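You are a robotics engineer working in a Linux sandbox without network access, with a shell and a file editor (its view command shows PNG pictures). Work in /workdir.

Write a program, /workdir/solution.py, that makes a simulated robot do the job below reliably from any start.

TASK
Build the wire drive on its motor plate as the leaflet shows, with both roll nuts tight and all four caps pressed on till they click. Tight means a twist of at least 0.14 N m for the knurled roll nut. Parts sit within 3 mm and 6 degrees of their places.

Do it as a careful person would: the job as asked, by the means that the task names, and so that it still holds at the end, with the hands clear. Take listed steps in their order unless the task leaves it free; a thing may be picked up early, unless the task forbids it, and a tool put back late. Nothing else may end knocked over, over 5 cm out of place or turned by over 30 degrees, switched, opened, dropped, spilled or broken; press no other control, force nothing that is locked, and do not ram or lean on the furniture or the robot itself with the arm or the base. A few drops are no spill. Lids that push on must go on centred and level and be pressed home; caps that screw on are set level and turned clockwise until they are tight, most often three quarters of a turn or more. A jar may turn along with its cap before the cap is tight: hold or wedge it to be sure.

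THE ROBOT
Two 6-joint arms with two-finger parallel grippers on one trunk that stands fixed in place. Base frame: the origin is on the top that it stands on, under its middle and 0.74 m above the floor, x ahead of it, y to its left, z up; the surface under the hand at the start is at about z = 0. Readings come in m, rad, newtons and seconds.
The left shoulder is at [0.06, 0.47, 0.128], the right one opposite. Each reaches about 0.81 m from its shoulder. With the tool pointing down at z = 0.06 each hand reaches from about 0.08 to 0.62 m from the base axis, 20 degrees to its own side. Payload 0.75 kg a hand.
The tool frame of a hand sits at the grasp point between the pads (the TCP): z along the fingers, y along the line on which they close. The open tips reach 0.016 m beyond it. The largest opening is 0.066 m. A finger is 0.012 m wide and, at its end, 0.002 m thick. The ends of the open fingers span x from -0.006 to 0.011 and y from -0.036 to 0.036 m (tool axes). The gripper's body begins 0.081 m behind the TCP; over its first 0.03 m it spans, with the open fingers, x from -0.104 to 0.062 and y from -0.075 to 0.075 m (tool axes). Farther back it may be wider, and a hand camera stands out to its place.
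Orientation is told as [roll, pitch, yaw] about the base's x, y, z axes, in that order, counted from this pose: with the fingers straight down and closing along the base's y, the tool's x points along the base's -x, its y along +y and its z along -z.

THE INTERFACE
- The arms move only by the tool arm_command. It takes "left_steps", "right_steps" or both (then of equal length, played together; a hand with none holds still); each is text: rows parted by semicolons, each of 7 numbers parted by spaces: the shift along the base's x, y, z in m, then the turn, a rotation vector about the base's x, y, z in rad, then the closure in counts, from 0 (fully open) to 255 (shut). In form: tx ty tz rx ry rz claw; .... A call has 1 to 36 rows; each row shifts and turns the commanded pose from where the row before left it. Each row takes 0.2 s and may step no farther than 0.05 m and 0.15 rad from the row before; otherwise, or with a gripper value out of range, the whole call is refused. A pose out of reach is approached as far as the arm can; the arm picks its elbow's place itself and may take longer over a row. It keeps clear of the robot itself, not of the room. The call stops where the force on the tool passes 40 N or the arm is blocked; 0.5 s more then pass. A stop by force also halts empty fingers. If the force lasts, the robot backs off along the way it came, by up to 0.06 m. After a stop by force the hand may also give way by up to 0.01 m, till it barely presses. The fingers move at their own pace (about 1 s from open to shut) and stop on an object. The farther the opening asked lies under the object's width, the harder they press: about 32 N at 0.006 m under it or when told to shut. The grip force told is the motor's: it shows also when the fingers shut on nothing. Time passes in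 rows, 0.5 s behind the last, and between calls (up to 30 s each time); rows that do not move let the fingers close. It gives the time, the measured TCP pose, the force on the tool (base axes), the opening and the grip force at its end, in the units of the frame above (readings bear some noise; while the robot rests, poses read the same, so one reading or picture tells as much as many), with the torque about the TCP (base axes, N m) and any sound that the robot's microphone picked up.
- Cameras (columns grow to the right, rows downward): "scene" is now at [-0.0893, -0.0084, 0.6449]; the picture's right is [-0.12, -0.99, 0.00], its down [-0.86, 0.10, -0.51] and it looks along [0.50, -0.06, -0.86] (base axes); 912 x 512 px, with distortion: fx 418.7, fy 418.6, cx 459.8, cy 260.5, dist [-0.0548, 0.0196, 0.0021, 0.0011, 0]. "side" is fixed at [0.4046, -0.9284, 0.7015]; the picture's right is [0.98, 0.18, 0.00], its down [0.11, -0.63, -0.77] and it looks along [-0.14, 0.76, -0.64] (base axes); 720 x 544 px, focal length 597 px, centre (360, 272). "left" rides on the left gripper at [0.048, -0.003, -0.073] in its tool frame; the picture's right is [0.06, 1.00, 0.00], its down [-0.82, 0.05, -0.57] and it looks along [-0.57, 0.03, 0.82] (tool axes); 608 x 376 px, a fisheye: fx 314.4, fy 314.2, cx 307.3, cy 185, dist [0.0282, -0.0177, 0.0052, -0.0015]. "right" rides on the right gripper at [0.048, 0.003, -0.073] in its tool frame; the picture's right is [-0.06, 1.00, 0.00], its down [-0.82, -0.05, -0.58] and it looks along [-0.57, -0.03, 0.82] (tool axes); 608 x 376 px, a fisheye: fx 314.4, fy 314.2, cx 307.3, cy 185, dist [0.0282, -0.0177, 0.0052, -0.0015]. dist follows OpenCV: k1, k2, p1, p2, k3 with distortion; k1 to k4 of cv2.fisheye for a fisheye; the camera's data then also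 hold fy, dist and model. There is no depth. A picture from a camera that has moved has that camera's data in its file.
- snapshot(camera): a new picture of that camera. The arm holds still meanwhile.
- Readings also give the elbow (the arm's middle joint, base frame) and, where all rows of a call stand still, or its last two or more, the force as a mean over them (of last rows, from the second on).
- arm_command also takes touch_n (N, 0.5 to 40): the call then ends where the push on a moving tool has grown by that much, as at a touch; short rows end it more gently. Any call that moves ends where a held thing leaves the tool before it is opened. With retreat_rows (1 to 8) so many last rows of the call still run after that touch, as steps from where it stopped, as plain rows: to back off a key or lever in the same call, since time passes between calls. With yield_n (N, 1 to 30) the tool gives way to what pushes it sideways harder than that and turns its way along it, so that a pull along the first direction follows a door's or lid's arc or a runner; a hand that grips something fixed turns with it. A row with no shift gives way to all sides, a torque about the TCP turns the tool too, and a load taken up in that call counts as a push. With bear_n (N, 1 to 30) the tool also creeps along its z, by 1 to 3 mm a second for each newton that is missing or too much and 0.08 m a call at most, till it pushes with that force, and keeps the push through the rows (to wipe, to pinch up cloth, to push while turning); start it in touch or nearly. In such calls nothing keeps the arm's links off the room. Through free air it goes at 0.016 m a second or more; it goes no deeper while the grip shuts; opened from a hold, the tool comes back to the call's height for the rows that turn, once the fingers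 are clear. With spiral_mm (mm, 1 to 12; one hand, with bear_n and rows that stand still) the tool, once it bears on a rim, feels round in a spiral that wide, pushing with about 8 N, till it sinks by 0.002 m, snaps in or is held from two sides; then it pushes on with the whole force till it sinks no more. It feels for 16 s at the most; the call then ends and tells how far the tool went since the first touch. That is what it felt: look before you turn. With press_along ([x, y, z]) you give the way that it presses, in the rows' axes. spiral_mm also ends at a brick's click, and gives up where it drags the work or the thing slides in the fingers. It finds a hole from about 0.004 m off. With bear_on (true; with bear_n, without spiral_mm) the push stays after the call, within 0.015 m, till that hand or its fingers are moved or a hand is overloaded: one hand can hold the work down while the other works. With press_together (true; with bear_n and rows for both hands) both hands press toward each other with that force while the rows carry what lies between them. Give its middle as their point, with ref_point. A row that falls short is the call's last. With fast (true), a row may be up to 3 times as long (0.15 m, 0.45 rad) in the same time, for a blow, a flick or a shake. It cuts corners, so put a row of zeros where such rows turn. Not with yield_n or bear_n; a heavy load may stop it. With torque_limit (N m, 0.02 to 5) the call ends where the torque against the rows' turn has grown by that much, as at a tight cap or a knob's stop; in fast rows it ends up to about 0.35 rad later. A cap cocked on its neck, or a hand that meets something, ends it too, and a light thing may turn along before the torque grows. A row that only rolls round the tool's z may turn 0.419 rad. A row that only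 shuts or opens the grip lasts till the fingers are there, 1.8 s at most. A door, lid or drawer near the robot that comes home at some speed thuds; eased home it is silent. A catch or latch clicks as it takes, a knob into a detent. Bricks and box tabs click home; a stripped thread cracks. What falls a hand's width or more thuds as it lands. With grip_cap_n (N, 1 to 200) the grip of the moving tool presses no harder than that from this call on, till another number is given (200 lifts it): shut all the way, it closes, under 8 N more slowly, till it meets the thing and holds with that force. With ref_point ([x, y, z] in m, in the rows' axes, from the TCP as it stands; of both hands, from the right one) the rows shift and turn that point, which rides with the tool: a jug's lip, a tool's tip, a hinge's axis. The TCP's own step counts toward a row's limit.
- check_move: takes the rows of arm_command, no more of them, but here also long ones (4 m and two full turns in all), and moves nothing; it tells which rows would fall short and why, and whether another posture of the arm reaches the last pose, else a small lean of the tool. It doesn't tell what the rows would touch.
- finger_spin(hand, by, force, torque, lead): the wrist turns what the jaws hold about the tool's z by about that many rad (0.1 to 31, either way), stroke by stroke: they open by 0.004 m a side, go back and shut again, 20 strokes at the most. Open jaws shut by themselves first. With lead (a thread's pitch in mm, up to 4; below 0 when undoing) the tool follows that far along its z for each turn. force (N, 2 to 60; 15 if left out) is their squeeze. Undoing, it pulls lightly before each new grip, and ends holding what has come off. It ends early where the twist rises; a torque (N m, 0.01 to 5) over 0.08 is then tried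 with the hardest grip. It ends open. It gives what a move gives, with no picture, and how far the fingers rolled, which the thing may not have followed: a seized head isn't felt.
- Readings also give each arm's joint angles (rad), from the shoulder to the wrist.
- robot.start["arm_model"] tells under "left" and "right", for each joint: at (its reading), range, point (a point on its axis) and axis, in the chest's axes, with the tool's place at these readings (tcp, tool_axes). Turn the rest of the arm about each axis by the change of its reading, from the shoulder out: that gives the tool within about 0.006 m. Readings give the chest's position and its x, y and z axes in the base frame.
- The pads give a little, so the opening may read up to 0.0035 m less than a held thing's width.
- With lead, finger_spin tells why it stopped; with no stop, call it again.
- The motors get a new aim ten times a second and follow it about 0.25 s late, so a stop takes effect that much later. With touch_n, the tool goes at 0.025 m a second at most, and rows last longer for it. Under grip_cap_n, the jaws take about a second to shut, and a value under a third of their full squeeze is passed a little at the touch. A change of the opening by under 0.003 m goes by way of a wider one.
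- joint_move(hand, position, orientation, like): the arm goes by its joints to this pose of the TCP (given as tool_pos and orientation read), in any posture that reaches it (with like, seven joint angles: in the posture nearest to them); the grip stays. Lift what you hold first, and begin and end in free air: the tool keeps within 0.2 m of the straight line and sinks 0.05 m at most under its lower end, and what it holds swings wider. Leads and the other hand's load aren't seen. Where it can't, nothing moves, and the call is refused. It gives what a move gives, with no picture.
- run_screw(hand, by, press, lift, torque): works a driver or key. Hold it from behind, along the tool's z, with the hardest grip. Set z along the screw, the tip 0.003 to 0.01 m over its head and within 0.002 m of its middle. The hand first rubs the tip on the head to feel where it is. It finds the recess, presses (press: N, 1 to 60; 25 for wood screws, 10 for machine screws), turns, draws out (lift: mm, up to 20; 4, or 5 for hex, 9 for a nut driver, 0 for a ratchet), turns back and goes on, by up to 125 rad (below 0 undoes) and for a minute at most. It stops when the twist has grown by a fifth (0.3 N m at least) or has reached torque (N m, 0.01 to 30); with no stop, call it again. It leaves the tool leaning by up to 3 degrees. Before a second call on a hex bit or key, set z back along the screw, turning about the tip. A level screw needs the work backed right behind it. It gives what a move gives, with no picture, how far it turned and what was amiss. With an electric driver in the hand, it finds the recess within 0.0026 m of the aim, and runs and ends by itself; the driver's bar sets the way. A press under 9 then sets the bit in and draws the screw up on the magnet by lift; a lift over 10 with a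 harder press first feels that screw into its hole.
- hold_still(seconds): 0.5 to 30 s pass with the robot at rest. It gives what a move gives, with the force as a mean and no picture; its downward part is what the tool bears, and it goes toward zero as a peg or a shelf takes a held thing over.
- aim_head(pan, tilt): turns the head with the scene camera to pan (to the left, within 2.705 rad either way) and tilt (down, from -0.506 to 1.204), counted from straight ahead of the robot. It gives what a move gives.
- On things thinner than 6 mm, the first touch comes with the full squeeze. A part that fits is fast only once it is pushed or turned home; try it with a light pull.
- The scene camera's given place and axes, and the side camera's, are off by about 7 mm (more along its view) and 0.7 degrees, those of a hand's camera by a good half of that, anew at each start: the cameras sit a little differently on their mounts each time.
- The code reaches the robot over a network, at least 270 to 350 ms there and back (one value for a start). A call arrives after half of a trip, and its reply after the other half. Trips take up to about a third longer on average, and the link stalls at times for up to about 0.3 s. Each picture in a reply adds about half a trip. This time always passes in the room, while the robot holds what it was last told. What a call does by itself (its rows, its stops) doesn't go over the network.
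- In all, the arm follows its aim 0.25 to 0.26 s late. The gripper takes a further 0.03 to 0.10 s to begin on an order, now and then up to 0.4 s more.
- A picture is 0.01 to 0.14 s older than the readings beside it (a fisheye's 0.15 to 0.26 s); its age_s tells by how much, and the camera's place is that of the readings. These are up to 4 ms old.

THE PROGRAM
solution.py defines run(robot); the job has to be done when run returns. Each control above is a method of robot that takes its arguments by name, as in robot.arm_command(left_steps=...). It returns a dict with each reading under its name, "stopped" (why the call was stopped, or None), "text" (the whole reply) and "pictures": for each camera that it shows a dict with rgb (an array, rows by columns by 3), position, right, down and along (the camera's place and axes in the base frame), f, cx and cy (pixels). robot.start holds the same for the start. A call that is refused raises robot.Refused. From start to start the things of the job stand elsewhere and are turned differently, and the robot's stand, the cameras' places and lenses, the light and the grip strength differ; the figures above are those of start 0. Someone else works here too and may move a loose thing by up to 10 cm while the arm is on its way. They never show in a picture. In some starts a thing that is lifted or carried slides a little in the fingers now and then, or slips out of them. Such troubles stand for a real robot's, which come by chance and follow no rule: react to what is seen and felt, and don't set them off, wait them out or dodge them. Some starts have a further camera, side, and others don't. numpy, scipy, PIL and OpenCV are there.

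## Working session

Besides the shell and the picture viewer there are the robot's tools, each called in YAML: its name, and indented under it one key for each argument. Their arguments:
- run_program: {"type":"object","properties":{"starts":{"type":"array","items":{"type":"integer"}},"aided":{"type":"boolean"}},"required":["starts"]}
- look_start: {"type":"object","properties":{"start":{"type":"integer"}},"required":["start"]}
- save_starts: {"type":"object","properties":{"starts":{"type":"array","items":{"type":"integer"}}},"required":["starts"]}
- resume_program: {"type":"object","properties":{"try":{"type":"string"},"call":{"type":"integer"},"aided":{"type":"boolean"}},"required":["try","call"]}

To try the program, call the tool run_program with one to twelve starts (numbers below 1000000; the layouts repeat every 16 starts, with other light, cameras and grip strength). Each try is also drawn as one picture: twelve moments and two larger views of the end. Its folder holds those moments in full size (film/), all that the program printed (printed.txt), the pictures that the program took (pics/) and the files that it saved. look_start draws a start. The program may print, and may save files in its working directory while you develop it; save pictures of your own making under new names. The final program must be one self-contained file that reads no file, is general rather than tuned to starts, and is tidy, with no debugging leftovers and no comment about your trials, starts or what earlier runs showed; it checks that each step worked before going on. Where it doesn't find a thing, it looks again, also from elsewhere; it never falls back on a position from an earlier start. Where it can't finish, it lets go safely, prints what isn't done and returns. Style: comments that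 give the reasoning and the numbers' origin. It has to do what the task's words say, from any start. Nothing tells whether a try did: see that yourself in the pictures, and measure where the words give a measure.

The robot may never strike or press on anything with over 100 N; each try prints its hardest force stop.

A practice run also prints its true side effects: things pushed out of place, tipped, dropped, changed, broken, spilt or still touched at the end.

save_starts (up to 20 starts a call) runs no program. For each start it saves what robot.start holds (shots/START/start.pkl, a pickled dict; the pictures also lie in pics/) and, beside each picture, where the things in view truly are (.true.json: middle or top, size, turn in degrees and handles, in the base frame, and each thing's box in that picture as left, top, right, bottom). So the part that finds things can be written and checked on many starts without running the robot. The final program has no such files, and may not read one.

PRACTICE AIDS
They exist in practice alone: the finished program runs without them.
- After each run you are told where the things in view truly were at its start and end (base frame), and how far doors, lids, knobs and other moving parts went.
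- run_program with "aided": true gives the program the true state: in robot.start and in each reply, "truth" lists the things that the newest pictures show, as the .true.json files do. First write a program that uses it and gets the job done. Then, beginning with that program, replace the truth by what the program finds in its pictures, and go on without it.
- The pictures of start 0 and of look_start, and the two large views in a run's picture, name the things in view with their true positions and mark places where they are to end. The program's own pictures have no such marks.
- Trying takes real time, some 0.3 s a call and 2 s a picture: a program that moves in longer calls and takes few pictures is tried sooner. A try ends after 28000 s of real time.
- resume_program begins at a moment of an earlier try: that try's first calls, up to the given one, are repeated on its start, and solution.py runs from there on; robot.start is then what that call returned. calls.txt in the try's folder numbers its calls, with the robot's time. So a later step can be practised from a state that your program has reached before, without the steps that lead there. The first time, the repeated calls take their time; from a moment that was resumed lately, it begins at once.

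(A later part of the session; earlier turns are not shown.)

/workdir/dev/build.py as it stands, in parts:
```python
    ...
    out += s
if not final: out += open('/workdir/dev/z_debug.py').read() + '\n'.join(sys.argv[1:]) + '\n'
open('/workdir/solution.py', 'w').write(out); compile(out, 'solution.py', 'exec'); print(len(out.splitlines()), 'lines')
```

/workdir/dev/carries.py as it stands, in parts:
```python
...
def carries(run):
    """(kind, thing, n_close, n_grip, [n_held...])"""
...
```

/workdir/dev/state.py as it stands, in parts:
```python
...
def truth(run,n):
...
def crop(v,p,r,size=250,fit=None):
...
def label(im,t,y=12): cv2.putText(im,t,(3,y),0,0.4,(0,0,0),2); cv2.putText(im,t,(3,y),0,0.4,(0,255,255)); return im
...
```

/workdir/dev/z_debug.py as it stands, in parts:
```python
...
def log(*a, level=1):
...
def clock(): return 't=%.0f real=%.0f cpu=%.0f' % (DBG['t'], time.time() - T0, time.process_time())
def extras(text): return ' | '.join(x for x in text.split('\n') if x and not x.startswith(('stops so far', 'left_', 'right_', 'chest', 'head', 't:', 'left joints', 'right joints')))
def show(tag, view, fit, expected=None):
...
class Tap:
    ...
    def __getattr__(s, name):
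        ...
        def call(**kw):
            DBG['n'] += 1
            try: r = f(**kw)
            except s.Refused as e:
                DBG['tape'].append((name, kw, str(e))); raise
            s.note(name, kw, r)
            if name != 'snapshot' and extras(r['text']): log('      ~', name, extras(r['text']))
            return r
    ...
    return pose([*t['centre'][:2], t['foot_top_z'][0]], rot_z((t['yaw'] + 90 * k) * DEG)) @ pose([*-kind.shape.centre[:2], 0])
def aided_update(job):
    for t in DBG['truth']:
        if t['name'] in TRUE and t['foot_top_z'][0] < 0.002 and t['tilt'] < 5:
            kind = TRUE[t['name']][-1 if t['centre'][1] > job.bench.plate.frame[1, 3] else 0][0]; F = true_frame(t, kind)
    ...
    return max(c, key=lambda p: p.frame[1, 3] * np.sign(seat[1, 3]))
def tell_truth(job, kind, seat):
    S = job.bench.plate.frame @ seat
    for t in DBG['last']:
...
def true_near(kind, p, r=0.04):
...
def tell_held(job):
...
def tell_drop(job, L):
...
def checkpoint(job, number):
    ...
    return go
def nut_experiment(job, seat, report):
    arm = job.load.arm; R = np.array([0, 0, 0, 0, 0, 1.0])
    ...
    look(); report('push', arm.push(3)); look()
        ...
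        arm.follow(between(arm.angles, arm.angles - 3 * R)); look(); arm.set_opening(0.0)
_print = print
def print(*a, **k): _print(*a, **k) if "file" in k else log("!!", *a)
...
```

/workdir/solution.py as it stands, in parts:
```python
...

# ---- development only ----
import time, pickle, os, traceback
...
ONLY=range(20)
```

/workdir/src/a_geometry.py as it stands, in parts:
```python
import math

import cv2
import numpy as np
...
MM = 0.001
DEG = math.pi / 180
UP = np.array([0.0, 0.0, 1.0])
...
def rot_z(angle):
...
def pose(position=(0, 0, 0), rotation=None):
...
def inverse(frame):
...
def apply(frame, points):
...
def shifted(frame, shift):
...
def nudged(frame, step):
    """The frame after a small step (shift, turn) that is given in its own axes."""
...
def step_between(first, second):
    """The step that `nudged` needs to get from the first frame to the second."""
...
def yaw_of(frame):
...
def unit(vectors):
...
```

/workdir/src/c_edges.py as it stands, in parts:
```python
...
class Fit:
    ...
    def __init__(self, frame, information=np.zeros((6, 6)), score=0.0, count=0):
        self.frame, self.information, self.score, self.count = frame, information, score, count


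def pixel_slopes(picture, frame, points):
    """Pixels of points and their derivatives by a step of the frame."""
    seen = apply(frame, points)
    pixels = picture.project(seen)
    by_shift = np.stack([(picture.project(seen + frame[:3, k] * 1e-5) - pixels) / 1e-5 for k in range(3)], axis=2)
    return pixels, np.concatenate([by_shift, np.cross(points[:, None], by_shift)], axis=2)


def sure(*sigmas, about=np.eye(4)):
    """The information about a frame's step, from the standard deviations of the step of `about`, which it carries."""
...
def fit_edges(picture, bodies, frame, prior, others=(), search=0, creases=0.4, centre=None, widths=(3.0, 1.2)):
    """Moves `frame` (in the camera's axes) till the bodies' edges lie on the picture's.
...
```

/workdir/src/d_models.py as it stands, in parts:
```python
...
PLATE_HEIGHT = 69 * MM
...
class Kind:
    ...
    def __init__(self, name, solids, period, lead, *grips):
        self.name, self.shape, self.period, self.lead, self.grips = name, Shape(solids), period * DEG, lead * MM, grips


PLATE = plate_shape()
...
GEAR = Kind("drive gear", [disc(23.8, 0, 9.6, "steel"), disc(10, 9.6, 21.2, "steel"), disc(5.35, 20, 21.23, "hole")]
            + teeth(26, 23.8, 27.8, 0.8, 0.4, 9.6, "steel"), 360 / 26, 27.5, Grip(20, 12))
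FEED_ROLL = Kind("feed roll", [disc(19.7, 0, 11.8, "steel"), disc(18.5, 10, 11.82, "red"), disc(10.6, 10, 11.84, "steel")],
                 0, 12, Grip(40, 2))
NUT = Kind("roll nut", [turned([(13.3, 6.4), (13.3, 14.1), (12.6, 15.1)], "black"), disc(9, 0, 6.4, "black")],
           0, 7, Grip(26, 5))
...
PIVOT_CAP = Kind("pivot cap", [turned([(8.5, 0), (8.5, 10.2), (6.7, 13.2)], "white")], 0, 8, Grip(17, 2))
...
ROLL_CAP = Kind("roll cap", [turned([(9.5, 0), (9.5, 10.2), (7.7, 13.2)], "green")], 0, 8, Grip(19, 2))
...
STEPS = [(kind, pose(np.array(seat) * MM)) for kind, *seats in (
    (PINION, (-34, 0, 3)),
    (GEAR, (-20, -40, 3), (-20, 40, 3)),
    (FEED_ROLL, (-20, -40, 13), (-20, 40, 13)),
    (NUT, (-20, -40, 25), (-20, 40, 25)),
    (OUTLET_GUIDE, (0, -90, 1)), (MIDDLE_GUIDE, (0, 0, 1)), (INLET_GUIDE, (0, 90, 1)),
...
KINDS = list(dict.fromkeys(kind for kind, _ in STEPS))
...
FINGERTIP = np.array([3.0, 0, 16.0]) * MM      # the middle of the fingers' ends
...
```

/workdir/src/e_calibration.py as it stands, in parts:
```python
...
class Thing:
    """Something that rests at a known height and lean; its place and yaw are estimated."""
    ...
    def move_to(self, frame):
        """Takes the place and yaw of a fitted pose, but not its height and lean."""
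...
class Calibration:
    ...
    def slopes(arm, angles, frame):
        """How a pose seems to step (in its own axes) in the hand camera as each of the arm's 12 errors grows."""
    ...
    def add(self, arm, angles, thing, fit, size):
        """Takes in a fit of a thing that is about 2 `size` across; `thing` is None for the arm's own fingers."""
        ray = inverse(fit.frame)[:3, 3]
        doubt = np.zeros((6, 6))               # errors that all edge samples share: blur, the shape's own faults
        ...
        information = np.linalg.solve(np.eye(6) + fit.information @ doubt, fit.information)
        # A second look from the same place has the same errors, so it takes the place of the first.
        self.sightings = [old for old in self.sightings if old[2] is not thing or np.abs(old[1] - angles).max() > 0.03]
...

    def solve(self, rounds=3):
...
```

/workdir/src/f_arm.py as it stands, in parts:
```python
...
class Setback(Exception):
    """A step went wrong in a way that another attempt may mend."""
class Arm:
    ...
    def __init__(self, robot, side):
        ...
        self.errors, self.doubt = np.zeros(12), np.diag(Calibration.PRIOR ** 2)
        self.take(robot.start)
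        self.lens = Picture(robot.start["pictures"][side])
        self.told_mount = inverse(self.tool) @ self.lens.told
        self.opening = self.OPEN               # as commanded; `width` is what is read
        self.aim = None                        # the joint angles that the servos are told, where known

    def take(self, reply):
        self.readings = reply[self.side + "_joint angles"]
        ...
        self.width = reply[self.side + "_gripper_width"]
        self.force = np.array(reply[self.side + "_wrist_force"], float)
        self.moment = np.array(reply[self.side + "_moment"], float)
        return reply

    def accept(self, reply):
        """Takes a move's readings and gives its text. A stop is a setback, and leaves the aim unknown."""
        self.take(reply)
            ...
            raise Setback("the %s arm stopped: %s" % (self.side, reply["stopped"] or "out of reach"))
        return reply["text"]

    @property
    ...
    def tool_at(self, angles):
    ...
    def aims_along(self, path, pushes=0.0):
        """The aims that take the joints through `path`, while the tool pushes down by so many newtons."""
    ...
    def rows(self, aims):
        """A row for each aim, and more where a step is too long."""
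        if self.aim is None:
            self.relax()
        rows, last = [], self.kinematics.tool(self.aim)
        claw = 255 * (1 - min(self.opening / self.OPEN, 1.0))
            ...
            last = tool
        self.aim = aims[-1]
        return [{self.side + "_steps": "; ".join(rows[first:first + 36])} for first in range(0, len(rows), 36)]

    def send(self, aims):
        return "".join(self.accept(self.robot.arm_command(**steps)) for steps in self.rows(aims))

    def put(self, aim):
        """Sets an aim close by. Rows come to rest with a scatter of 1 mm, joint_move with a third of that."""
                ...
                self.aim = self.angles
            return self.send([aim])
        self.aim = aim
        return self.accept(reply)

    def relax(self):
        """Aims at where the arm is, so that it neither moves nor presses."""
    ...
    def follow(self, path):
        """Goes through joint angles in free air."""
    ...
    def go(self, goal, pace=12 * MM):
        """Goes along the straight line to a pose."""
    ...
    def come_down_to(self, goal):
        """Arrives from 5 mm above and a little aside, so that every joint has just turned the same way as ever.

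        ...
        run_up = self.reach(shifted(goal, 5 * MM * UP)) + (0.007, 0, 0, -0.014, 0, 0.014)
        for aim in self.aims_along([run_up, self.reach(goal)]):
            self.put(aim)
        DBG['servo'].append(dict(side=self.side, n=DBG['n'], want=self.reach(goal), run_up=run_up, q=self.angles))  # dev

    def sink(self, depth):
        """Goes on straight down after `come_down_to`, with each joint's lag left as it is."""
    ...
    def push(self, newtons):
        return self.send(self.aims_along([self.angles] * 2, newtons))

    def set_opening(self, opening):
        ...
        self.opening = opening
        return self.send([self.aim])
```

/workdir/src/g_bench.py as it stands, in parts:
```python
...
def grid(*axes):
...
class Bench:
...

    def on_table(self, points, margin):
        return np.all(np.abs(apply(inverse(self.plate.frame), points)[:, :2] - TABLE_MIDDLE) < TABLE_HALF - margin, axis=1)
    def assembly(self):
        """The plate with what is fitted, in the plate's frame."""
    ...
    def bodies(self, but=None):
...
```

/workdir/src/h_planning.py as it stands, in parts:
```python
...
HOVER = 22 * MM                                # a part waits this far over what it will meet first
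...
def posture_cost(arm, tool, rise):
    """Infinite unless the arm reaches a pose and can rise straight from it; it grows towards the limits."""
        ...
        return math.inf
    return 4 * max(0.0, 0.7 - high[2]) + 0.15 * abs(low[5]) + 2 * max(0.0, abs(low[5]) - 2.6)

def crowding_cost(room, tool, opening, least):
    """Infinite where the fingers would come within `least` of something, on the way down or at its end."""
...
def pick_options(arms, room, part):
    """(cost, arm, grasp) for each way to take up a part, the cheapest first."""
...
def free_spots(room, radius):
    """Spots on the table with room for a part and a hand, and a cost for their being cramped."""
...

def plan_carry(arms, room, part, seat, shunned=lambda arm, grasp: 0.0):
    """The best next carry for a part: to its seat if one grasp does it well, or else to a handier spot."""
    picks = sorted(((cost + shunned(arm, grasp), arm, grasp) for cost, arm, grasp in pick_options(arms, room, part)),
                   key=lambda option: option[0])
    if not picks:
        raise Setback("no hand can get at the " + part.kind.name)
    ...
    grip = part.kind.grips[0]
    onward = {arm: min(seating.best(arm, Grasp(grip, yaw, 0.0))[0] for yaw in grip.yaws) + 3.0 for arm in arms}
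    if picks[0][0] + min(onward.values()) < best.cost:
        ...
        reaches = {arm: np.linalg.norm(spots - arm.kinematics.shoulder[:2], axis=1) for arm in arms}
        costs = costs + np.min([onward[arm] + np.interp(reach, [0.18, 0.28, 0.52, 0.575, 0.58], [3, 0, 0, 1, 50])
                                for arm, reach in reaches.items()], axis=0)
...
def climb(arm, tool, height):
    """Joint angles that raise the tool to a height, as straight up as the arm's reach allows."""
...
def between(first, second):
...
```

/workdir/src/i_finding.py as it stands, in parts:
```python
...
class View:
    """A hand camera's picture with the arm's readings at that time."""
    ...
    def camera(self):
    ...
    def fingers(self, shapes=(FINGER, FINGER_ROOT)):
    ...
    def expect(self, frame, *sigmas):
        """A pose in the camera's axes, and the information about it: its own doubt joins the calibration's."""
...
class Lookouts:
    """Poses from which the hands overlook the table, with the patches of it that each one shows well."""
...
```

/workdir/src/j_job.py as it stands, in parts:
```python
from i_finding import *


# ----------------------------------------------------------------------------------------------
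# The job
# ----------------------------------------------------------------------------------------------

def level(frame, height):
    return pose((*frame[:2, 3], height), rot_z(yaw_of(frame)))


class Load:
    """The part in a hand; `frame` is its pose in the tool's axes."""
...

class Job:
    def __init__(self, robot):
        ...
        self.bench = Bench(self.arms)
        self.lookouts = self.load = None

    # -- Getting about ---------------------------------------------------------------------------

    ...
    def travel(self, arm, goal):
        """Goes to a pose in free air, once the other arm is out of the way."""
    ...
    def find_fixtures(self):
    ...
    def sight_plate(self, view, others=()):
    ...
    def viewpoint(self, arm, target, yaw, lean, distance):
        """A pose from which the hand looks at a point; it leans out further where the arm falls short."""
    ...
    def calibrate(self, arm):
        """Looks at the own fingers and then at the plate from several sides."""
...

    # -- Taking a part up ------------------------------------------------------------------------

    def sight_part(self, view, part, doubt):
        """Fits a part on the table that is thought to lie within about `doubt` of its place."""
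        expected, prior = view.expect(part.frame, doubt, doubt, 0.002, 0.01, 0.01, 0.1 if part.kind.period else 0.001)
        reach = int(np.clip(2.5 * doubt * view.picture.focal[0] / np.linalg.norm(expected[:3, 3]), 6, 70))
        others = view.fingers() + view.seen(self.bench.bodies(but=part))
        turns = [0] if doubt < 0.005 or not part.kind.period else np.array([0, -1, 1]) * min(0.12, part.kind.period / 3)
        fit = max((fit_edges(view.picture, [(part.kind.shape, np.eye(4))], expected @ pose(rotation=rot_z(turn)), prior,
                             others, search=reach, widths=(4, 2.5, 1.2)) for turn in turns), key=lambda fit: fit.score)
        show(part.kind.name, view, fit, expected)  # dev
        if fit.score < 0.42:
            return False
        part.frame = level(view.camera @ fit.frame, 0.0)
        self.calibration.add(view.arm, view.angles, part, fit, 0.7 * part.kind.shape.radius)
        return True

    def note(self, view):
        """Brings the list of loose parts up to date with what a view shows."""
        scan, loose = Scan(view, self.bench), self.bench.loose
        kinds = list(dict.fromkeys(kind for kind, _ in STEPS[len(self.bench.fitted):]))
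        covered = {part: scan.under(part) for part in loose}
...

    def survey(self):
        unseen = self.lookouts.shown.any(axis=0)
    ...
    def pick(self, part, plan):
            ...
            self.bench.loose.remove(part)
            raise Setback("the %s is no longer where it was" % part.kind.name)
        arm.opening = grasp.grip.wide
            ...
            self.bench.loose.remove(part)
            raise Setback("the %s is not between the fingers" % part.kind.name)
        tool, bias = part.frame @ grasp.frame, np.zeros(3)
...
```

```bash
cd /workdir; cp -r src tmp/src_011; python3 - <<'E'
p='src/c_edges.py'; s=open(p).read()
s=s.replace('''        self.frame, self.information, self.score, self.count = frame, information, score, count
''','''        self.frame, self.information, self.score, self.count = frame, information, score, count

    def tempered(self, size, doubt=0.0):
        """The information that is left after the errors that all samples share: 0.2 mm of blur and of misshaping."""
        ray = inverse(self.frame)[:3, 3]
        shared = np.zeros((6, 6))
        shared[:3, :3] = np.outer(ray, ray) * (0.2 * MM / size) ** 2 + np.eye(3) * (0.15 * MM) ** 2
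        shared[3:, 3:] = np.eye(3) * (0.2 * MM / size) ** 2
        return np.linalg.solve(np.eye(6) + self.information @ (shared + doubt), self.information)
''')
open(p,'w').write(s)

p='src/e_calibration.py'; s=open(p).read()
a=s.index("        ray = inverse(fit.frame)"); b=s.index("        # A second look")
s=s[:a]+'''        by_joint = np.zeros((6, 6)) if thing is None else self.slopes(arm, angles, thing.frame)[0][:, :6]
        information = fit.tempered(size, by_joint @ by_joint.T * self.ENCODER ** 2)
'''+s[b:]
open(p,'w').write(s)

p='src/f_arm.py'; s=open(p).read()
s=s.replace('''        self.aim = None                        # the joint angles that the servos are told, where known
''','''        self.aim = None                        # the joint angles that the servos are told, where known
        self.shunned = []                      # poses at which something has gone wrong
''')
s=s.replace('''        self.take(robot.start)
''','''        self.sounds = []
        self.take(robot.start)
''')
s=s.replace('''        self.force = np.array(reply[self.side + "_wrist_force"], float)
        self.moment = np.array(reply[self.side + "_moment"], float)
''','''        self.force = np.array(reply[self.side + "_wrist_force"], float)  # dev
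        self.moment = np.array(reply[self.side + "_moment"], float)
        self.sounds += re.findall(r"\\w+", " ".join(re.findall(r"heard: (.*)", reply.get("text", ""))))
''')
s=s.replace('''"""Takes a move's readings and gives its text. A stop''','''"""Takes a move's readings. A stop''').replace('''        return reply["text"]
''','')
s=s.replace('''    def send(self, aims):
        return "".join(self.accept(self.robot.arm_command(**steps)) for steps in self.rows(aims))
''','''    def send(self, aims, **limits):
        if self.aim is None:
            self.relax()
        calls, self.aim = self.rows(aims), aims[-1]
        for steps in calls:
            self.accept(self.robot.arm_command(**steps, **limits))

    def check(self, goal):
        """Asks the robot about the straight way to a pose: it keeps a margin of its own from its body."""
        reply = self.robot.check_move(**self.rows(self.aims_along([self.reach(goal)]))[0])
        if "short by" in reply["text"]:
            self.shunned += [goal] * 3
            raise Setback("the %s arm would come too near the robot's body" % self.side)
''')
s=s.replace('''        if self.aim is None:
            self.relax()
        rows, last''','''        rows, last''').replace('''        self.aim = aims[-1]
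        return [{''','''        return [{''')
s=s.replace('''            return self.send([aim])
        self.aim = aim
        return self.accept(reply)''','''            self.send([aim])
        else:
            self.aim = aim
            self.accept(reply)''')
s=s.replace('''        for aim in self.aims_along([run_up, self.reach(goal)]):
            self.put(aim)
''','''        for aim in self.aims_along([run_up, self.reach(goal)]):
            self.put(aim - (0, 0.0015, 0, 0, -0.0025, 0))      # so far the shoulder and wrist coast after a short step
''')
s=s.replace("        return self.send(self.aims_along([self.angles] * 2, newtons))","        self.send(self.aims_along([self.angles] * 2, newtons))").replace("        return self.send([self.aim])","        self.send([self.aim])")
open(p,'w').write(s)

p='src/a_geometry.py'; s=open(p).read()
s=s.replace("import math\n","import math\nimport re\n",1)
open(p,'w').write(s)

p='src/h_planning.py'; s=open(p).read()
s=s.replace('''    return 4 * max(0.0, 0.7 - high[2]) + 0.15 * abs(low[5]) + 2 * max(0.0, abs(low[5]) - 2.6)''','''    shunned = sum(4 * math.exp(-np.sum(np.square(step_between(other, tool) / np.repeat([0.04, 0.5], 3))))
                  for other in arm.shunned if np.abs(other - tool)[:3, 3].max() < 0.08)
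    return 4 * max(0.0, 0.7 - high[2]) + 0.15 * abs(low[5]) + 2 * max(0.0, abs(low[5]) - 2.6) + shunned''')
s=s.replace('''def plan_carry(arms, room, part, seat, shunned=lambda arm, grasp: 0.0):''','''def plan_carry(arms, room, part, seat):''')
s=s.replace('''    picks = sorted(((cost + shunned(arm, grasp), arm, grasp) for cost, arm, grasp in pick_options(arms, room, part)),
                   key=lambda option: option[0])
''','''    picks = pick_options(arms, room, part)
''')
s=s.replace('''        costs = costs + np.min([onward''','''        costs = costs + 3 * np.linalg.norm(spots - part.frame[:2, 3], axis=1) + 3 * np.linalg.norm(spots - seat[:2, 3], axis=1)
        costs = costs + np.min([onward''').replace("for yaw in grip.yaws) + 3.0 for arm in arms}","for yaw in grip.yaws) + 2.0 for arm in arms}")
open(p,'w').write(s)

s=open('src/j_job.py').read()
a=s.index("class Job:"); b=s.index("    # -- Taking a part up")
head='''from i_finding import *


# ----------------------------------------------------------------------------------------------
# Getting about and getting to know the bench
# ----------------------------------------------------------------------------------------------

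def level(frame, height):
    return pose((*frame[:2, 3], height), rot_z(yaw_of(frame)))


'''
body=s[a:b].replace("class Job:",'class Scout:\n    """Moves the arms through free air and keeps track of where everything is."""\n')
body=body.replace("        self.lookouts = self.load = None\n","        self.lookouts = self.load = None\n        self.glimpses = []                     # places of blobs that could not be made out\n")
import re
body=re.sub(r"    # -- .*\n\n","",body)
note=s[s.index("    def note("):s.index("    def survey(")]
note=note.replace("kinds = list(dict.fromkeys(kind for kind, _ in STEPS[len(self.bench.fitted):]))","kinds = [kind for kind in KINDS if self.bench.to_fit(kind)]")
tail='''    def sight_part(self, view, part, doubt):
        """Fits a part at rest that is thought to lie within about `doubt` of its place."""
        expected, prior = view.expect(part.frame, doubt, doubt, 0.002, 0.01, 0.01, 0.1 if part.kind.period else 0.001)
        reach = int(np.clip(2.5 * doubt * view.picture.focal[0] / np.linalg.norm(expected[:3, 3]), 6, 70))
        others = view.fingers() + view.seen(self.bench.bodies(but=part))
        turns = [0] if doubt < 0.005 or not part.kind.period else np.array([0, -1, 1]) * min(0.12, part.kind.period / 3)
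        fit = max((fit_edges(view.picture, [(part.kind.shape, np.eye(4))], expected @ pose(rotation=rot_z(turn)), prior,
                             others, search=reach, widths=(4, 2.5, 1.2)) for turn in turns), key=lambda fit: fit.score)
        show(part.kind.name, view, fit, expected)  # dev
        if fit.score < 0.4:
            return False
        part.move_to(view.camera @ fit.frame)
        self.calibration.add(view.arm, view.angles, part, fit, part.kind.size)
        return True

'''+note.replace("0.7 * part.kind.shape.radius","part.kind.size")+'''    def look_from(self, arm, tool):
        arm.opening = arm.OPEN
        try:
            self.travel(arm, tool)
        except Setback as setback:
            print("Setback:", setback)
        self.note(View(arm))

    def survey(self, kinds, near=None):
        """Looks over the table till all parts of these kinds are known, beginning `near` a place."""
        def done():
            return all(len(self.bench.lying(kind)) >= self.bench.to_fit(kind) for kind in kinds)

        poses, shown = self.lookouts.poses, self.lookouts.shown
        unseen = np.ones(shown.shape[1])
        if near is not None:
            unseen += 100 * np.exp(-np.sum(np.square((self.lookouts.patches - near)[:, :2] / 0.09), axis=1))
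        arm = None
        while not done() and (shown @ unseen).max() > 3:
            efforts = [1 + 3 * (other is not arm) + 0.2 * np.abs(other.kinematics.solve(tool) - other.angles).max()
                       for other, tool in poses]
            best = np.argmax(shown @ unseen / efforts)
            arm, tool = poses[best]
            unseen[shown[best]] = 0
            self.look_from(arm, tool)
            log("survey", arm.side, len(self.bench.loose))  # dev
        visited = []
        for place in self.glimpses[::-1]:
            others = np.array([part.middle for part in self.bench.loose] + visited + [9 * UP])
            if not done() and np.linalg.norm(others - place, axis=1).min() > 0.03:
                visited.append(place)
                arm = min(self.arms, key=lambda arm: np.linalg.norm(arm.kinematics.shoulder - place))
                tool = self.viewpoint(arm, place, self.random.uniform(-2, 2), (0, 0), 0.2)
                if tool is not None:
                    self.look_from(arm, tool)
                    log("glimpse", np.round(place, 3), len(self.bench.loose))  # dev
        self.glimpses = []
'''
body=body.replace("        self.glimpses = [] ","        self.random = np.random.default_rng(0)\n        self.glimpses = [] ")
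open('src/j_scout.py','w').write(head+body+tail)

p='src/g_bench.py'; s=open(p).read()
s=s.replace('''    def on_table(''','''    def to_fit(self, kind):
        return sum(other is kind for other, _ in STEPS) - sum(other is kind for other, _ in self.fitted)

    def lying(self, kind):
        return [part for part in self.loose if part.kind is kind]

    def on_table(''')
open(p,'w').write(s)
p='src/d_models.py'; s=open(p).read()
s=s.replace('''lead * MM, grips
''','''lead * MM, grips
        self.size = 0.7 * self.shape.radius    # how far its edges typically lie from its middle
''')
open(p,'w').write(s)
E
rm src/j_job.py
cat > src/k_handling.py <<'E'
from j_scout import *


# ----------------------------------------------------------------------------------------------
# Taking parts up and setting them down
# ----------------------------------------------------------------------------------------------

class Load:
    """The part in a hand. `frame` is its pose in the tool's axes, `seen` what the camera made of that pose."""

    def __init__(self, arm, kind, grip, frame):
        self.arm, self.kind, self.grip, self.frame = arm, kind, grip, frame
        self.seen = inverse(arm.mount) @ frame

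    @property
    def place(self):
        return self.arm.tool @ self.frame

    def track(self, view, others, sigmas, starts, gate):
        """Follows the part's moves between the fingers, as steps of the pinch with its y across the pads and z up."""
        up = unit(self.arm.tool[2, :3] * (1, 0, 1))
        pinch = inverse(self.frame) @ pose(FINGERTIP - 4 * MM * UP, np.array([np.cross([0, 1, 0], up), [0, 1, 0], up]).T)
        sigmas = np.multiply(sigmas, [1, 1, 1, 1, 1, 1 if self.kind.period else 0.02])
        loosely = sure(*np.maximum(sigmas, [0.0015, 0.0005, 0.002, 0, 0, 0]), about=pinch)
        fits = [fit_edges(view.picture, [(self.kind.shape, np.eye(4))], nudged(self.seen @ pinch, start) @ inverse(pinch),
                          loosely, view.fingers() + others, search=6, centre=self.seen, widths=(4, 2.5, 1.2))
                for start in np.array([(0, 0, 0, 0, 0, 0)] + starts, float)]
        fit = max(fits, key=lambda fit: fit.score + 0.04 * (fit is fits[0]))
        show("held " + self.kind.name, view, fit)  # dev
        if fit.score < 0.33:
            return False
        information, gap = fit.tempered(self.kind.size), step_between(self.seen, fit.frame)
        if gap @ information @ gap > gate:
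            old = self.frame  # dev
            self.frame = nudged(self.frame, np.linalg.solve(information + sure(*sigmas, about=pinch), information @ gap))
            log("    moved in hand", round(gap @ information @ gap), np.round(step_between(old @ pinch, self.frame @ pinch) * [1e3, 1e3, 1e3, 57, 57, 57], 1))  # dev
            self.seen = fit.frame
        return True

    def settle(self, view, others):
        """Closing fingers shove and turn a part a little, but it still rests where it lay."""
        turns = [0.08, -0.08, 0.16, -0.16] if self.kind.period > 3 else []
        self.track(view, others, (0.001, 0.0005, 0.0002, 0.005, 0.008, 0.15), [(0, 0, 0, 0, 0, turn) for turn in turns], 0)

    def watch(self, view, others):
        """A carried part may slide down the pads and tip. Six errors of pure noise sum to under 16 in squares."""
        starts = [(0, 0, -0.004, 0, 0, 0), (0, 0, -0.008, 0, 0, 0)] + [
            (0, 0, z, 0, tilt, 0) for z in (0, -0.004) for tilt in (-0.15, 0.15)]
        return self.track(view, others, (0.0005, 0.0003, 0.004, 0.01, 0.12, 0.05), starts, 16)


class Handler(Scout):
    def sight_load(self):
        view = View(self.load.arm)
        self.load.watch(view, view.seen(self.bench.bodies()))
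        tell_held(self)  # dev
        return view

    def lose(self, part, why):
        if part in self.bench.loose:
            self.bench.loose.remove(part)
        self.last_seen = part.middle
        raise Setback("the %s %s" % (part.kind.name, why))

    def pick(self, part, plan):
        arm, grasp = plan.arm, plan.grasp
        arm.opening = arm.OPEN
        tool = part.frame @ grasp.frame
        arm.shunned.append(tool)               # till it has worked
        self.travel(arm, arm.tool_at(climb(arm, tool, tool[2, 3] + 0.065)[-1]))
        view = View(arm)
        self.note(view)
        if part not in self.bench.loose or not self.sight_part(view, part, 0.006):
            self.lose(part, "is no longer where it was")
        arm.check(part.frame @ grasp.frame)
        arm.opening = grasp.grip.wide
        arm.go(shifted(part.frame @ grasp.frame, 0.03 * UP))
        arm.go(shifted(part.frame @ grasp.frame, 0.01 * UP))
        if not self.sight_part(View(arm), part, 0.002):
            self.lose(part, "is not between the fingers")
        tool, bias = part.frame @ grasp.frame, np.zeros(3)
        for gain in (0.9, 0.6, 0.5):
            arm.come_down_to(shifted(tool, bias))
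            error = apply(arm.tool, FINGERTIP) - apply(tool, FINGERTIP)
            bias -= gain * np.clip(error, -3 * MM, 3 * MM)
            log("  at grip", np.round(error * 1000, 1))  # dev
            if np.linalg.norm(error * (1, 1, 0.6)) < (0.7 if part.kind is NUT else 1.1) * MM:
                break
        held = inverse(arm.tool) @ part.frame
        arm.set_opening(0.0)
        log("  gripped", round(arm.width * 1000, 1), "off", np.round(step_between(part.frame @ grasp.frame, arm.tool) * 1000, 1), arm.force)  # dev
        if not -4.5 * MM < arm.width - grasp.grip.width < 2.5 * MM:
            arm.set_opening(grasp.grip.wide)
            self.lose(part, "is not what the fingers closed on")
        held[1, 3] -= apply(held, grasp.grip.point)[1]         # the fingers have centred it
        self.bench.loose.remove(part)
        self.load = Load(arm, part.kind, grasp.grip, held)
        view = View(arm)
        self.load.settle(view, view.seen(self.bench.bodies()))
        arm.shunned.pop()
        arm.go(shifted(arm.tool, 0.03 * UP))

    def lower(self, floor, overtravel, step=4 * MM):
        """Lowers the load till it trails its aim by `overtravel` (about 1 N a mm); gives its height over `floor`."""
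        meant = height = self.load.place[2, 3] - floor
        trace = [meant]  # dev
        while height - meant < overtravel and meant > -overtravel - 3 * MM:
            depth = min(step, overtravel + 1.5 * MM - (height - meant))
            self.load.arm.sink(depth)
            meant, height = meant - depth, self.load.place[2, 3] - floor
            trace.append(height)  # dev
        log("  lower", np.round(np.array(trace) * 1000, 1), self.load.arm.force)  # dev
        return height

    def let_go(self, opening):
        arm = self.load.arm
        arm.relax()
        arm.set_opening(opening)
        self.load = None
        arm.go(shifted(arm.tool, 0.028 * UP))

    def set_down(self, goal):
        load = self.load
        self.travel(load.arm, shifted(goal @ inverse(load.frame), 0.025 * UP))
        self.sight_load()
        load.arm.check(goal @ inverse(load.frame))
        load.arm.come_down_to(shifted(goal @ inverse(load.frame), 4 * MM * UP))
        self.lower(0.0, 3 * MM)
        self.bench.loose.append(Thing(load.kind, level(load.place, 0.0), 0.5))
        self.let_go(load.grip.wide)

    def put_aside(self):
        """Sets the load down on the nearest spot that has room for it."""
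        load, room = self.load, self.bench.room()
        load.arm.follow(climb(load.arm, load.arm.tool, max(0.17, load.arm.tool[2, 3] + 0.01)))
        spots, costs = free_spots(room, load.kind.shape.radius)
        for i in np.argsort(costs + 10 * np.linalg.norm(spots - load.place[:2, 3], axis=1)):
            for turn in (0, 1, -1):
                goal = pose((*spots[i], 0), rot_z(yaw_of(load.place) + turn))
                tool = goal @ inverse(load.frame)
                if posture_cost(load.arm, tool, 0.035) < 2 and crowding_cost(room, tool, load.grip.wide, 4 * MM) < 2:
                    return self.set_down(goal)
        raise Setback("there is no room to set the %s down" % load.kind.name)

    def empty_hands(self):
        load = self.load
        if load is None:
            return
        load.arm.set_opening(0.0)
        if load.arm.width > 4 * MM:
            return self.put_aside()
        self.load, self.last_seen = None, load.place[:3, 3]
        load.arm.set_opening(load.arm.OPEN)
        self.note(View(load.arm))
        tell_drop(self, load)  # dev
E
cat > src/l_job.py <<'E'
from k_handling import *


# ----------------------------------------------------------------------------------------------
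# The job
# ----------------------------------------------------------------------------------------------

# Where a part is tried next when it won't go down: (distance in mm, bearing, turn in degrees) in widening rings.
FEELING = [pose((r * MM * math.cos(a * DEG), r * MM * math.sin(a * DEG), 0), rot_z(turn * DEG)) for r, a, turn in (
    (0, 0, 0), (0, 0, 3), (0.7, 0, -3), (0.7, 120, 5), (0.7, 240, -5), (0.9, 60, 1), (0.9, 180, -1), (0.9, 300, 7),
    (1.6, 0, 0), (1.6, 60, 2), (1.6, 120, -2), (1.6, 180, 0), (1.6, 240, 2), (1.6, 300, -2))]


class Job(Handler):
    def tool_for(self, place):
        return self.bench.plate.frame @ place @ inverse(self.load.frame)

    def sight_both(self):
        """The load's pose in the plate's frame, from one picture of the two."""
        view = self.sight_load()
        seen = inverse(view.arm.mount) @ self.load.frame
        plate = self.sight_plate(view, [(self.load.kind.shape, seen)])
        return inverse(inverse(view.camera) @ self.bench.plate.frame if plate is None else plate) @ seen

    def line_up(self, place, bias):
        """Brings the load to a pose over the plate by sight, and gives the bias of the aim that it took."""
        tolerance = (0.3 if self.load.kind in (FEED_ROLL, NUT) else 0.6) * MM
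        for gain in (0.85, 0.6, 0.5, 0.5):
            self.load.arm.come_down_to(self.tool_for(shifted(place, bias)))
            aimed = self.load.arm.reach(self.tool_for(place))
            error = (self.sight_both() - place)[:3, 3]
            # What this picture has just taught about the calibration and the grip is no fault of the aim.
            learnt = (inverse(self.bench.plate.frame) @ self.load.arm.tool_at(aimed) @ self.load.frame - place)[:3, 3]
            log("  over", np.round(error * 1000, 2), "learnt", np.round(learnt * 1000, 1), "bias", np.round(bias * 1000, 1))  # dev
            bias = np.clip(bias - gain * (error - learnt), -3 * MM, 3 * MM)
            if np.linalg.norm(error[:2]) < tolerance:
                break
        return bias

    def insert(self, seat):
        arm, kind = self.load.arm, self.load.kind
        self.travel(arm, self.tool_for(shifted(seat, (kind.lead + HOVER) * UP)))
        self.sight_both()
        arm.check(self.tool_for(seat))
        height, bias = kind.lead, np.zeros(3)
        for offset in FEELING:
            if height > kind.lead - 8 * MM:
                bias = self.line_up(shifted(seat @ offset, (kind.lead + 4 * MM) * UP), bias)
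            else:                              # it is on its pin, and only its turn can be wrong
                arm.come_down_to(self.tool_for(shifted(seat @ pose(rotation=offset[:3, :3]), bias + (height + 3 * MM) * UP)))
            arm.sounds.clear()
            floor = PLATE_HEIGHT + seat[2, 3]
            height = self.lower(floor, 3.5 * MM)
            if 3 * MM < height < kind.lead - 2 * MM and kind is not NUT:
                height = self.lower(floor, 3 * MM)
            if height < 3 * MM or kind is NUT:
                return
        raise Setback("the %s won't go down on its seat" % kind.name)

    def press_home(self):
        arm = self.load.arm
        for push in (2, 4, 6, 9):
            if "snap" not in arm.sounds:
                arm.push(push)
                log("  push", push, arm.force, arm.sounds)  # dev
        if "snap" not in arm.sounds:
            raise Setback("the %s didn't click" % self.load.kind.name)

    def inspect(self, arm, kind, seat):
        """Looks whether the part that was just let go sits in its seat."""
        arm.set_opening(arm.OPEN)
        view = View(arm)
        plate = self.sight_plate(view, view.seen([(kind.shape, self.bench.plate.frame @ seat)]))
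        plate = inverse(view.camera) @ self.bench.plate.frame if plate is None else plate
        others = view.fingers() + [(shape, plate @ at) for shape, at in self.bench.assembly()]
        prior = sure(0.0005, 0.0005, 0.004, 0.02, 0.02, 0.08 if kind.period else 0.001)
        fits = [fit_edges(view.picture, [(kind.shape, np.eye(4))], plate @ shifted(seat, height * UP), prior, others, search=4)
                for height in np.arange(0, kind.lead + 3 * MM, 4 * MM)]
        fit = max(fits, key=lambda fit: fit.score + 0.05 * (fit is fits[0]))
        show("seated " + kind.name, view, fit, plate @ seat)  # dev
        tell_truth(self, kind, seat)  # dev

    def fit(self, seat):
        arm, kind, grip = self.load.arm, self.load.kind, self.load.grip
        if kind is NUT:                        # begin with the wrist turned far back, for a long first stroke
            seat = seat @ pose(rotation=rot_z(arm.reach(self.tool_for(seat))[5] + 2.6))
        self.insert(seat)
        if kind in (PIVOT_CAP, ROLL_CAP):
            self.press_home()
        if kind is NUT:
            nut_experiment(self, seat)
        self.let_go(grip.loose)
        self.inspect(arm, kind, seat)
        self.bench.fitted.append((kind, seat))

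    def bring(self, kind, seat):
        for _ in range(8):
            try:
                self.empty_hands()
                self.survey([kind], self.last_seen)
                if not self.bench.lying(kind):
                    return False
                parts = sorted(self.bench.lying(kind), key=lambda part: -part.score)[:self.bench.to_fit(kind)]
                part = max(parts, key=lambda part: part.frame[1, 3] * seat[1, 3])
                plan = plan_carry(self.arms, self.bench.room(but=part), part, self.bench.plate.frame @ seat)
                log("##", kind.name, np.round(part.frame[:2, 3], 3), plan.arm.side, "cost %.1f" % plan.cost, "lean %.0f" % (plan.grasp.lean / DEG), "final" if plan.final else np.round(plan.goal[:2, 3], 3), clock())  # dev
                turned_seat = inverse(self.bench.plate.frame) @ plan.goal
                self.pick(part, plan)
                if plan.final:
                    self.fit(turned_seat)
                    return True
                self.set_down(plan.goal)
            except Setback as setback:
                print("Setback:", setback)
        return False

    def run(self):
        self.find_fixtures()
        for arm in self.arms:
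            self.calibrate(arm)
        self.lookouts = Lookouts(self.arms, self.bench)
        checkpoint(self, -1)  # dev
        self.survey(KINDS)
        self.work(0)

    def work(self, first):
        for number, (kind, seat) in list(enumerate(STEPS))[first:]:
            checkpoint(self, number)  # dev
            if kind is GEAR:
                seat = seat @ pose(rotation=rot_z(-math.copysign(3.5 * DEG, seat[1, 3])))
            if number in ONLY and not self.bring(kind, seat):
                print("NOT DONE:", kind.name)


def run(robot):
    Job(robot).run()
E
sed -i 's/self.lookouts = self.load = None/self.lookouts = self.load = self.last_seen = None/' src/j_scout.py
sed -i 's/j_job/l_job/g' dev/*.py
python3 - <<'E'
p='/workdir/dev/z_debug.py'; s=open(p).read()
a=s.index("def aided_update"); b=s.index("def tell_truth")
s=s[:a]+s[b:]
a=s.index("def nut_experiment"); b=s.index("_print = print")
s=s[:a]+'''def nut_experiment(job, seat):
    arm = job.load.arm; load = job.load; R = np.array([0, 0, 0, 0, 0, 1.0])
    def report(tag): log("  ", tag, np.round((inverse(job.bench.plate.frame) @ load.place - seat)[:3, 3] * 1000, 1), arm.force[2], arm.moment[2], round(arm.width * 1000, 1), "roll %.3f lag %.0f" % (arm.angles[5], 1000 * (arm.aim[5] - arm.angles[5]) if arm.aim is not None else 0))
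    def look(): View(arm); t = true_near(NUT, arm.tool[:3, 3]); log('   nut', t and (t['foot_top_z'], t['yaw'], t['tilt']))
    def stroke():
        try: arm.send(arm.aims_along([arm.angles + a * R for a in np.arange(0, 2.7 - arm.angles[5], 0.148)], 2), torque_limit=0.12); ok = True
        except Setback: ok = False
        report('stroke'); return ok
    def test():
        arm.relax(); report('relaxed')
        for lag in (15, 15, 22, 22, 22, 30, 30, 30) + ((40, 40, 55, 55, 70, 70, 100, 100) if seat[1, 3] < 0 else ()): arm.put(np.r_[arm.aim[:5], arm.angles[5] + lag / 1000]); report('test %d' % lag)
    report('on pin'); look(); stroke(); look()
    arm.push(-3); report('pull'); arm.relax(); report('relaxed')
    def regrip(roll):
        z = (inverse(job.bench.plate.frame) @ load.place - seat)[2, 3]
        arm.relax(); arm.set_opening(load.grip.loose + 0.003)
        arm.follow(between(arm.angles, np.r_[arm.angles[:5], roll]))
        S = shifted(seat, z * UP); S = S @ pose(rotation=rot_z(arm.reach(job.tool_for(S))[5] - roll))
        arm.come_down_to(job.tool_for(S)); report('back'); arm.set_opening(0.0); report('shut')
    if seat[1, 3] > 0:
        regrip(0.0)
        for i in range(3):
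            reply = arm.take(job.robot.finger_spin(hand=arm.side, by=15, force=15, torque=0.2, lead=1.25)); arm.aim = None; arm.opening = load.grip.loose
            report('spin'); look()
            if reply['stopped'] or 'tight' in reply['text']: break
        arm.set_opening(0.0); test()
        return
    for i in range(9):
        regrip(-2.6)
        if not stroke(): break
    look(); test(); look()
'''+s[b:]
s=s.replace("if name != 'snapshot' and extras(r['text'])","if name != 'snapshot' and (name != 'check_move' or DBG['n'] < 200 or 'short' in r['text']) and extras(r['text'])")
open(p,'w').write(s)
E
python3 dev/build.py "ONLY=range(20)"
```

```text
2034 lines
```

```bash
cd /workdir/dev; cat > lint.py <<'E'
import ast,sys,builtins,symtable,re
src=open('/workdir/solution.py').read(); top=symtable.symtable(src,'s','exec'); defined={s.get_name() for s in top.get_symbols() if s.is_assigned() or s.is_imported() or s.is_namespace()}|set(dir(builtins))
def walk(t):
    for s in t.get_symbols():
        if s.is_referenced() and (s.is_global() or t is top) and s.get_name() not in defined: print('undefined',s.get_name(),'in',t.get_name())
        if t is not top and t.get_type()=='function' and s.is_local() and not s.is_referenced() and s.get_name() not in('_','self','.0') and not any(s.get_name() in [x.get_name() for x in c.get_symbols()] for c in t.get_children()): print('unused local',s.get_name(),'in',t.get_name())
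    for c in t.get_children(): walk(c)
walk(top)
T=ast.parse(src); defs={n.name for n in ast.walk(T) if isinstance(n,(ast.FunctionDef,ast.ClassDef))}|{n.attr for n in ast.walk(T) if isinstance(n,ast.Attribute) and isinstance(n.ctx,ast.Store)}|{n.id for n in ast.walk(T) if isinstance(n,ast.Name) and isinstance(n.ctx,ast.Store) and n.id.isupper()}
used={n.attr for n in ast.walk(T) if isinstance(n,ast.Attribute) and isinstance(n.ctx,ast.Load)}|{n.id for n in ast.walk(T) if isinstance(n,ast.Name) and isinstance(n.ctx,ast.Load)}
print('unused',sorted(d for d in defs-used if not d.startswith('__')))
print('self.?',sorted({n.attr for n in ast.walk(T) if isinstance(n,ast.Attribute) and isinstance(n.value,ast.Name) and n.value.id in('self','arm','load','kind','part','view','bench','grip','scan')}-defs))
print('long',[i+1 for i,l in enumerate(src.splitlines()) if len(l)>125 and not l.endswith('# dev') and i<src[:src.find('development only')].count('\n')+(0 if 'development only' in src else 9999)][:30])
E
python3 lint.py; cat > t_held.py <<'E'
from carries import *
import builtins
np.set_printoptions(precision=1,floatmode='fixed')
for run in sys.argv[1:]:
  for j,kind,th,n,g,held in carries(run):
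    v=view(run,g,j); H=inverse(v.arm.tool_at(v.angles))@th.frame; H[1,3]-=apply(H,kind.grips[0].point)[1]
    L=Load(v.arm,kind,kind.grips[0],H); o=[]; builtins.log=lambda *a:None
    L.settle(v,[])
    for h in held[:4]:
        v=view(run,h,j); builtins.log=lambda *a:o.append('m%d'%a[1]); ok=L.watch(v,[]); c=apply(L.place,kind.shape.centre)
        t=min(truth(run,h),key=lambda t:np.linalg.norm(t['centre']-c))
        if np.linalg.norm(t['centre']-c)<0.02: o.append('%s%.0f/%.0f:%d'%('' if ok else '?',1000*(t['centre'][2]-c[2]),math.acos(min(1,L.place[2,2]))/DEG,t['tilt']))
    print(run[-1],g,kind.name[:9],*o,end=' | ')
  print()
E
python3 t_held.py 011_start3 011_start4
```

```text
unused local x in turned
unused local y in turned
unused local angles in turned
unused local level in gradients
unused local grid in candidates
unused local z in outline
unused local angles in outline
unused local x in cheeks
unused local y in cheeks
unused local yaw in cheeks
unused local wall in cheeks
unused local root in teeth
unused local tip in teeth
unused local root_half in teeth
unused local tip_half in teeth
unused local tooth in teeth
unused local kind in lying
unused local but in bodies
unused local room in crowding_cost
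unused local tool in crowding_cost
unused local opening in crowding_cost
unused local crowding in pick_options
unused local picture in find_leaflet
unused local shapes in fingers
unused local to_camera in seen
unused local hue in __init__
unused local saturation in __init__
unused local others in track
unused local loosely in track
unused local others in inspect
unused local prior in inspect
unused local s in note
unused local kind in true_near
unused local r in true_near
unused local job in tell_drop
unused local s in persistent_id
unused local s in persistent_load
unused local i in nut_experiment
unused ['persistent_id', 'persistent_load', 'resume']
self.? []
long [709, 1132, 1292, 1301, 1340, 1370, 1373, 1418, 1578, 1864]Traceback (most recent call last):
  File "/workdir/dev/t_held.py", line 5, in <module>
    for j,kind,th,n,g,held in carries(run):
                              ~~~~~~~^^^^^
  File "/workdir/dev/carries.py", line 10, in carries
    n=int(re.findall(r'\[(\d+)\] +see '+name,blk)[1]); v=view(run,n,j)
                                                         ~~~~^^^^^^^^^
  File "/workdir/dev/state.py", line 12, in view
    v=View.__new__(View); v.arm=job.arms[s=='right']; v.arm.take(T[m][2]); v.angles=v.arm.angles; v.width=v.arm.width
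                                                      ~~~~~~~~~~^^^^^^^^^
  File "/workdir/src/f_arm.py", line 36, in take
    self.sounds += re.findall(r"\w+", " ".join(re.findall(r"heard: (.*)", reply.get("text", ""))))
    ^^^^^^^^^^^
AttributeError: 'Arm' object has no attribute 'sounds'
```

```bash
cd /workdir/dev; sed -i "/unused local/d" lint.py; sed -i "s/v.arm.take(T\[m\]\[2\])/v.arm.sounds=[]; v.arm.take(T[m][2])/" state.py; python3 t_held.py 011_start3 > ../tmp/o1 & python3 t_held.py 011_start4; wait; cat ../tmp/o1
```

```text
4 184 motor pin 1/0:0 1/1:1 2/0:1 3/1:1 | 4 243 drive gea 2/1:1 | 4 269 drive gea 1/0:0 -0/0:0 -0/0:0 | 4 307 drive gea 1/0:0 3/1:1 2/0:0 3/0:0 | 4 350 feed roll 1/0:0 m28 1/5:0 1/5:1 0/5:1 | 4 435 feed roll 1/0:0 m27 2/5:1 2/5:1 2/5:0 | 4 526 roll nut 1/0:0 | 4 553 roll nut 1/0:0 -1/0:0 -1/0:0 | 4 1251 outlet gu -0/0:0 2/1:1 1/0:0 2/0:0 | 4 1292 middle gu 1/0:0 2/0:0 2/0:0 2/0:0 | 4 1329 inlet gui 1/0:0 0/0:0 -0/1:0 | 4 1364 yellow pr 0/0:1 2/1:1 2/1:1 1/1:1 | 4 1411 orange pr 1/1:0 1/1:1 1/0:0 1/0:0 | 4 1513 orange pr -0/0:1 1/0:0 1/0:0 1/0:0 | 4 1557 pivot cap 1/0:0 | 4 1586 pivot cap -0/0:0 -1/1:1 -1/1:0 -0/1:0 | 4 2226 pressure  0/1:1 1/1:1 -1/1:1 | 4 3467 spring te 1/0:0 0/0:1 1/0:0 | 
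3 178 motor pin 0/0:0 m17 1/1:0 1/0:0 1/0:0 | 3 222 drive gea 1/1:0 -2/0:0 -1/0:0 -1/0:0 | 3 264 drive gea -0/0:0 1/0:0 -0/0:0 1/0:0 | 3 309 feed roll 0/0:0 m25 2/5:0 m37 1/1:0 -1/1:0 | 3 352 feed roll m24 0/3:0 m34 -3/0:0 1/1:0 -1/1:0 | 3 398 roll nut 0/0:0 2/0:0 2/0:0 3/0:0 | 3 1120 outlet gu 1/0:0 -1/1:1 0/0:1 -1/0:1 | 3 1156 middle gu -0/0:0 -4/0:1 -4/0:0 -4/0:0 | 3 1222 inlet gui -1/0:0 0/1:0 0/0:0 0/0:0 | 3 1263 yellow pr 1/0:0 -2/0:0 -1/1:1 -2/1:1 | 3 1329 orange pr -0/0:0 3/0:0 1/0:0 2/0:0 | 3 1372 pivot cap 0/0:0 1/1:1 0/1:1 2/0:0 | 3 2003 pressure  3/1:0 1/1:1 -3/0:0 1/0:0 | 3 3287 spring te -0/0:0 0/0:0 2/0:0 | 
```

```bash
cd /workdir/dev; cat > t_held2.py <<'E'
from carries import *
import builtins
ims=[]
for run,gs in (('011_start3',(309,1156)),('011_start4',(350,))):
  for j,kind,th,n,g,held in carries(run):
    if g not in gs: continue
    v=view(run,g,j); H=inverse(v.arm.tool_at(v.angles))@th.frame; H[1,3]-=apply(H,kind.grips[0].point)[1]
    L=Load(v.arm,kind,kind.grips[0],H)
    def show(tag,v,fit):
        gap=step_between(L.seen,fit.frame)
        ims.append(label(label(crop(v,apply(v.camera@fit.frame,kind.shape.centre),0.027,400,fit),'%d %.2f chi %.0f'%(v.n,fit.score,gap@fit.tempered(kind.size)@gap)),str((gap*1000).round(1)),26))
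    builtins.show=show
    L.settle(v,[])
    for h in held[:3]: L.watch(view(run,h,j),[])
plot.grid(ims,4,'/workdir/tmp/a.png')
E
python3 t_held2.py
```

```text
(no output)
```

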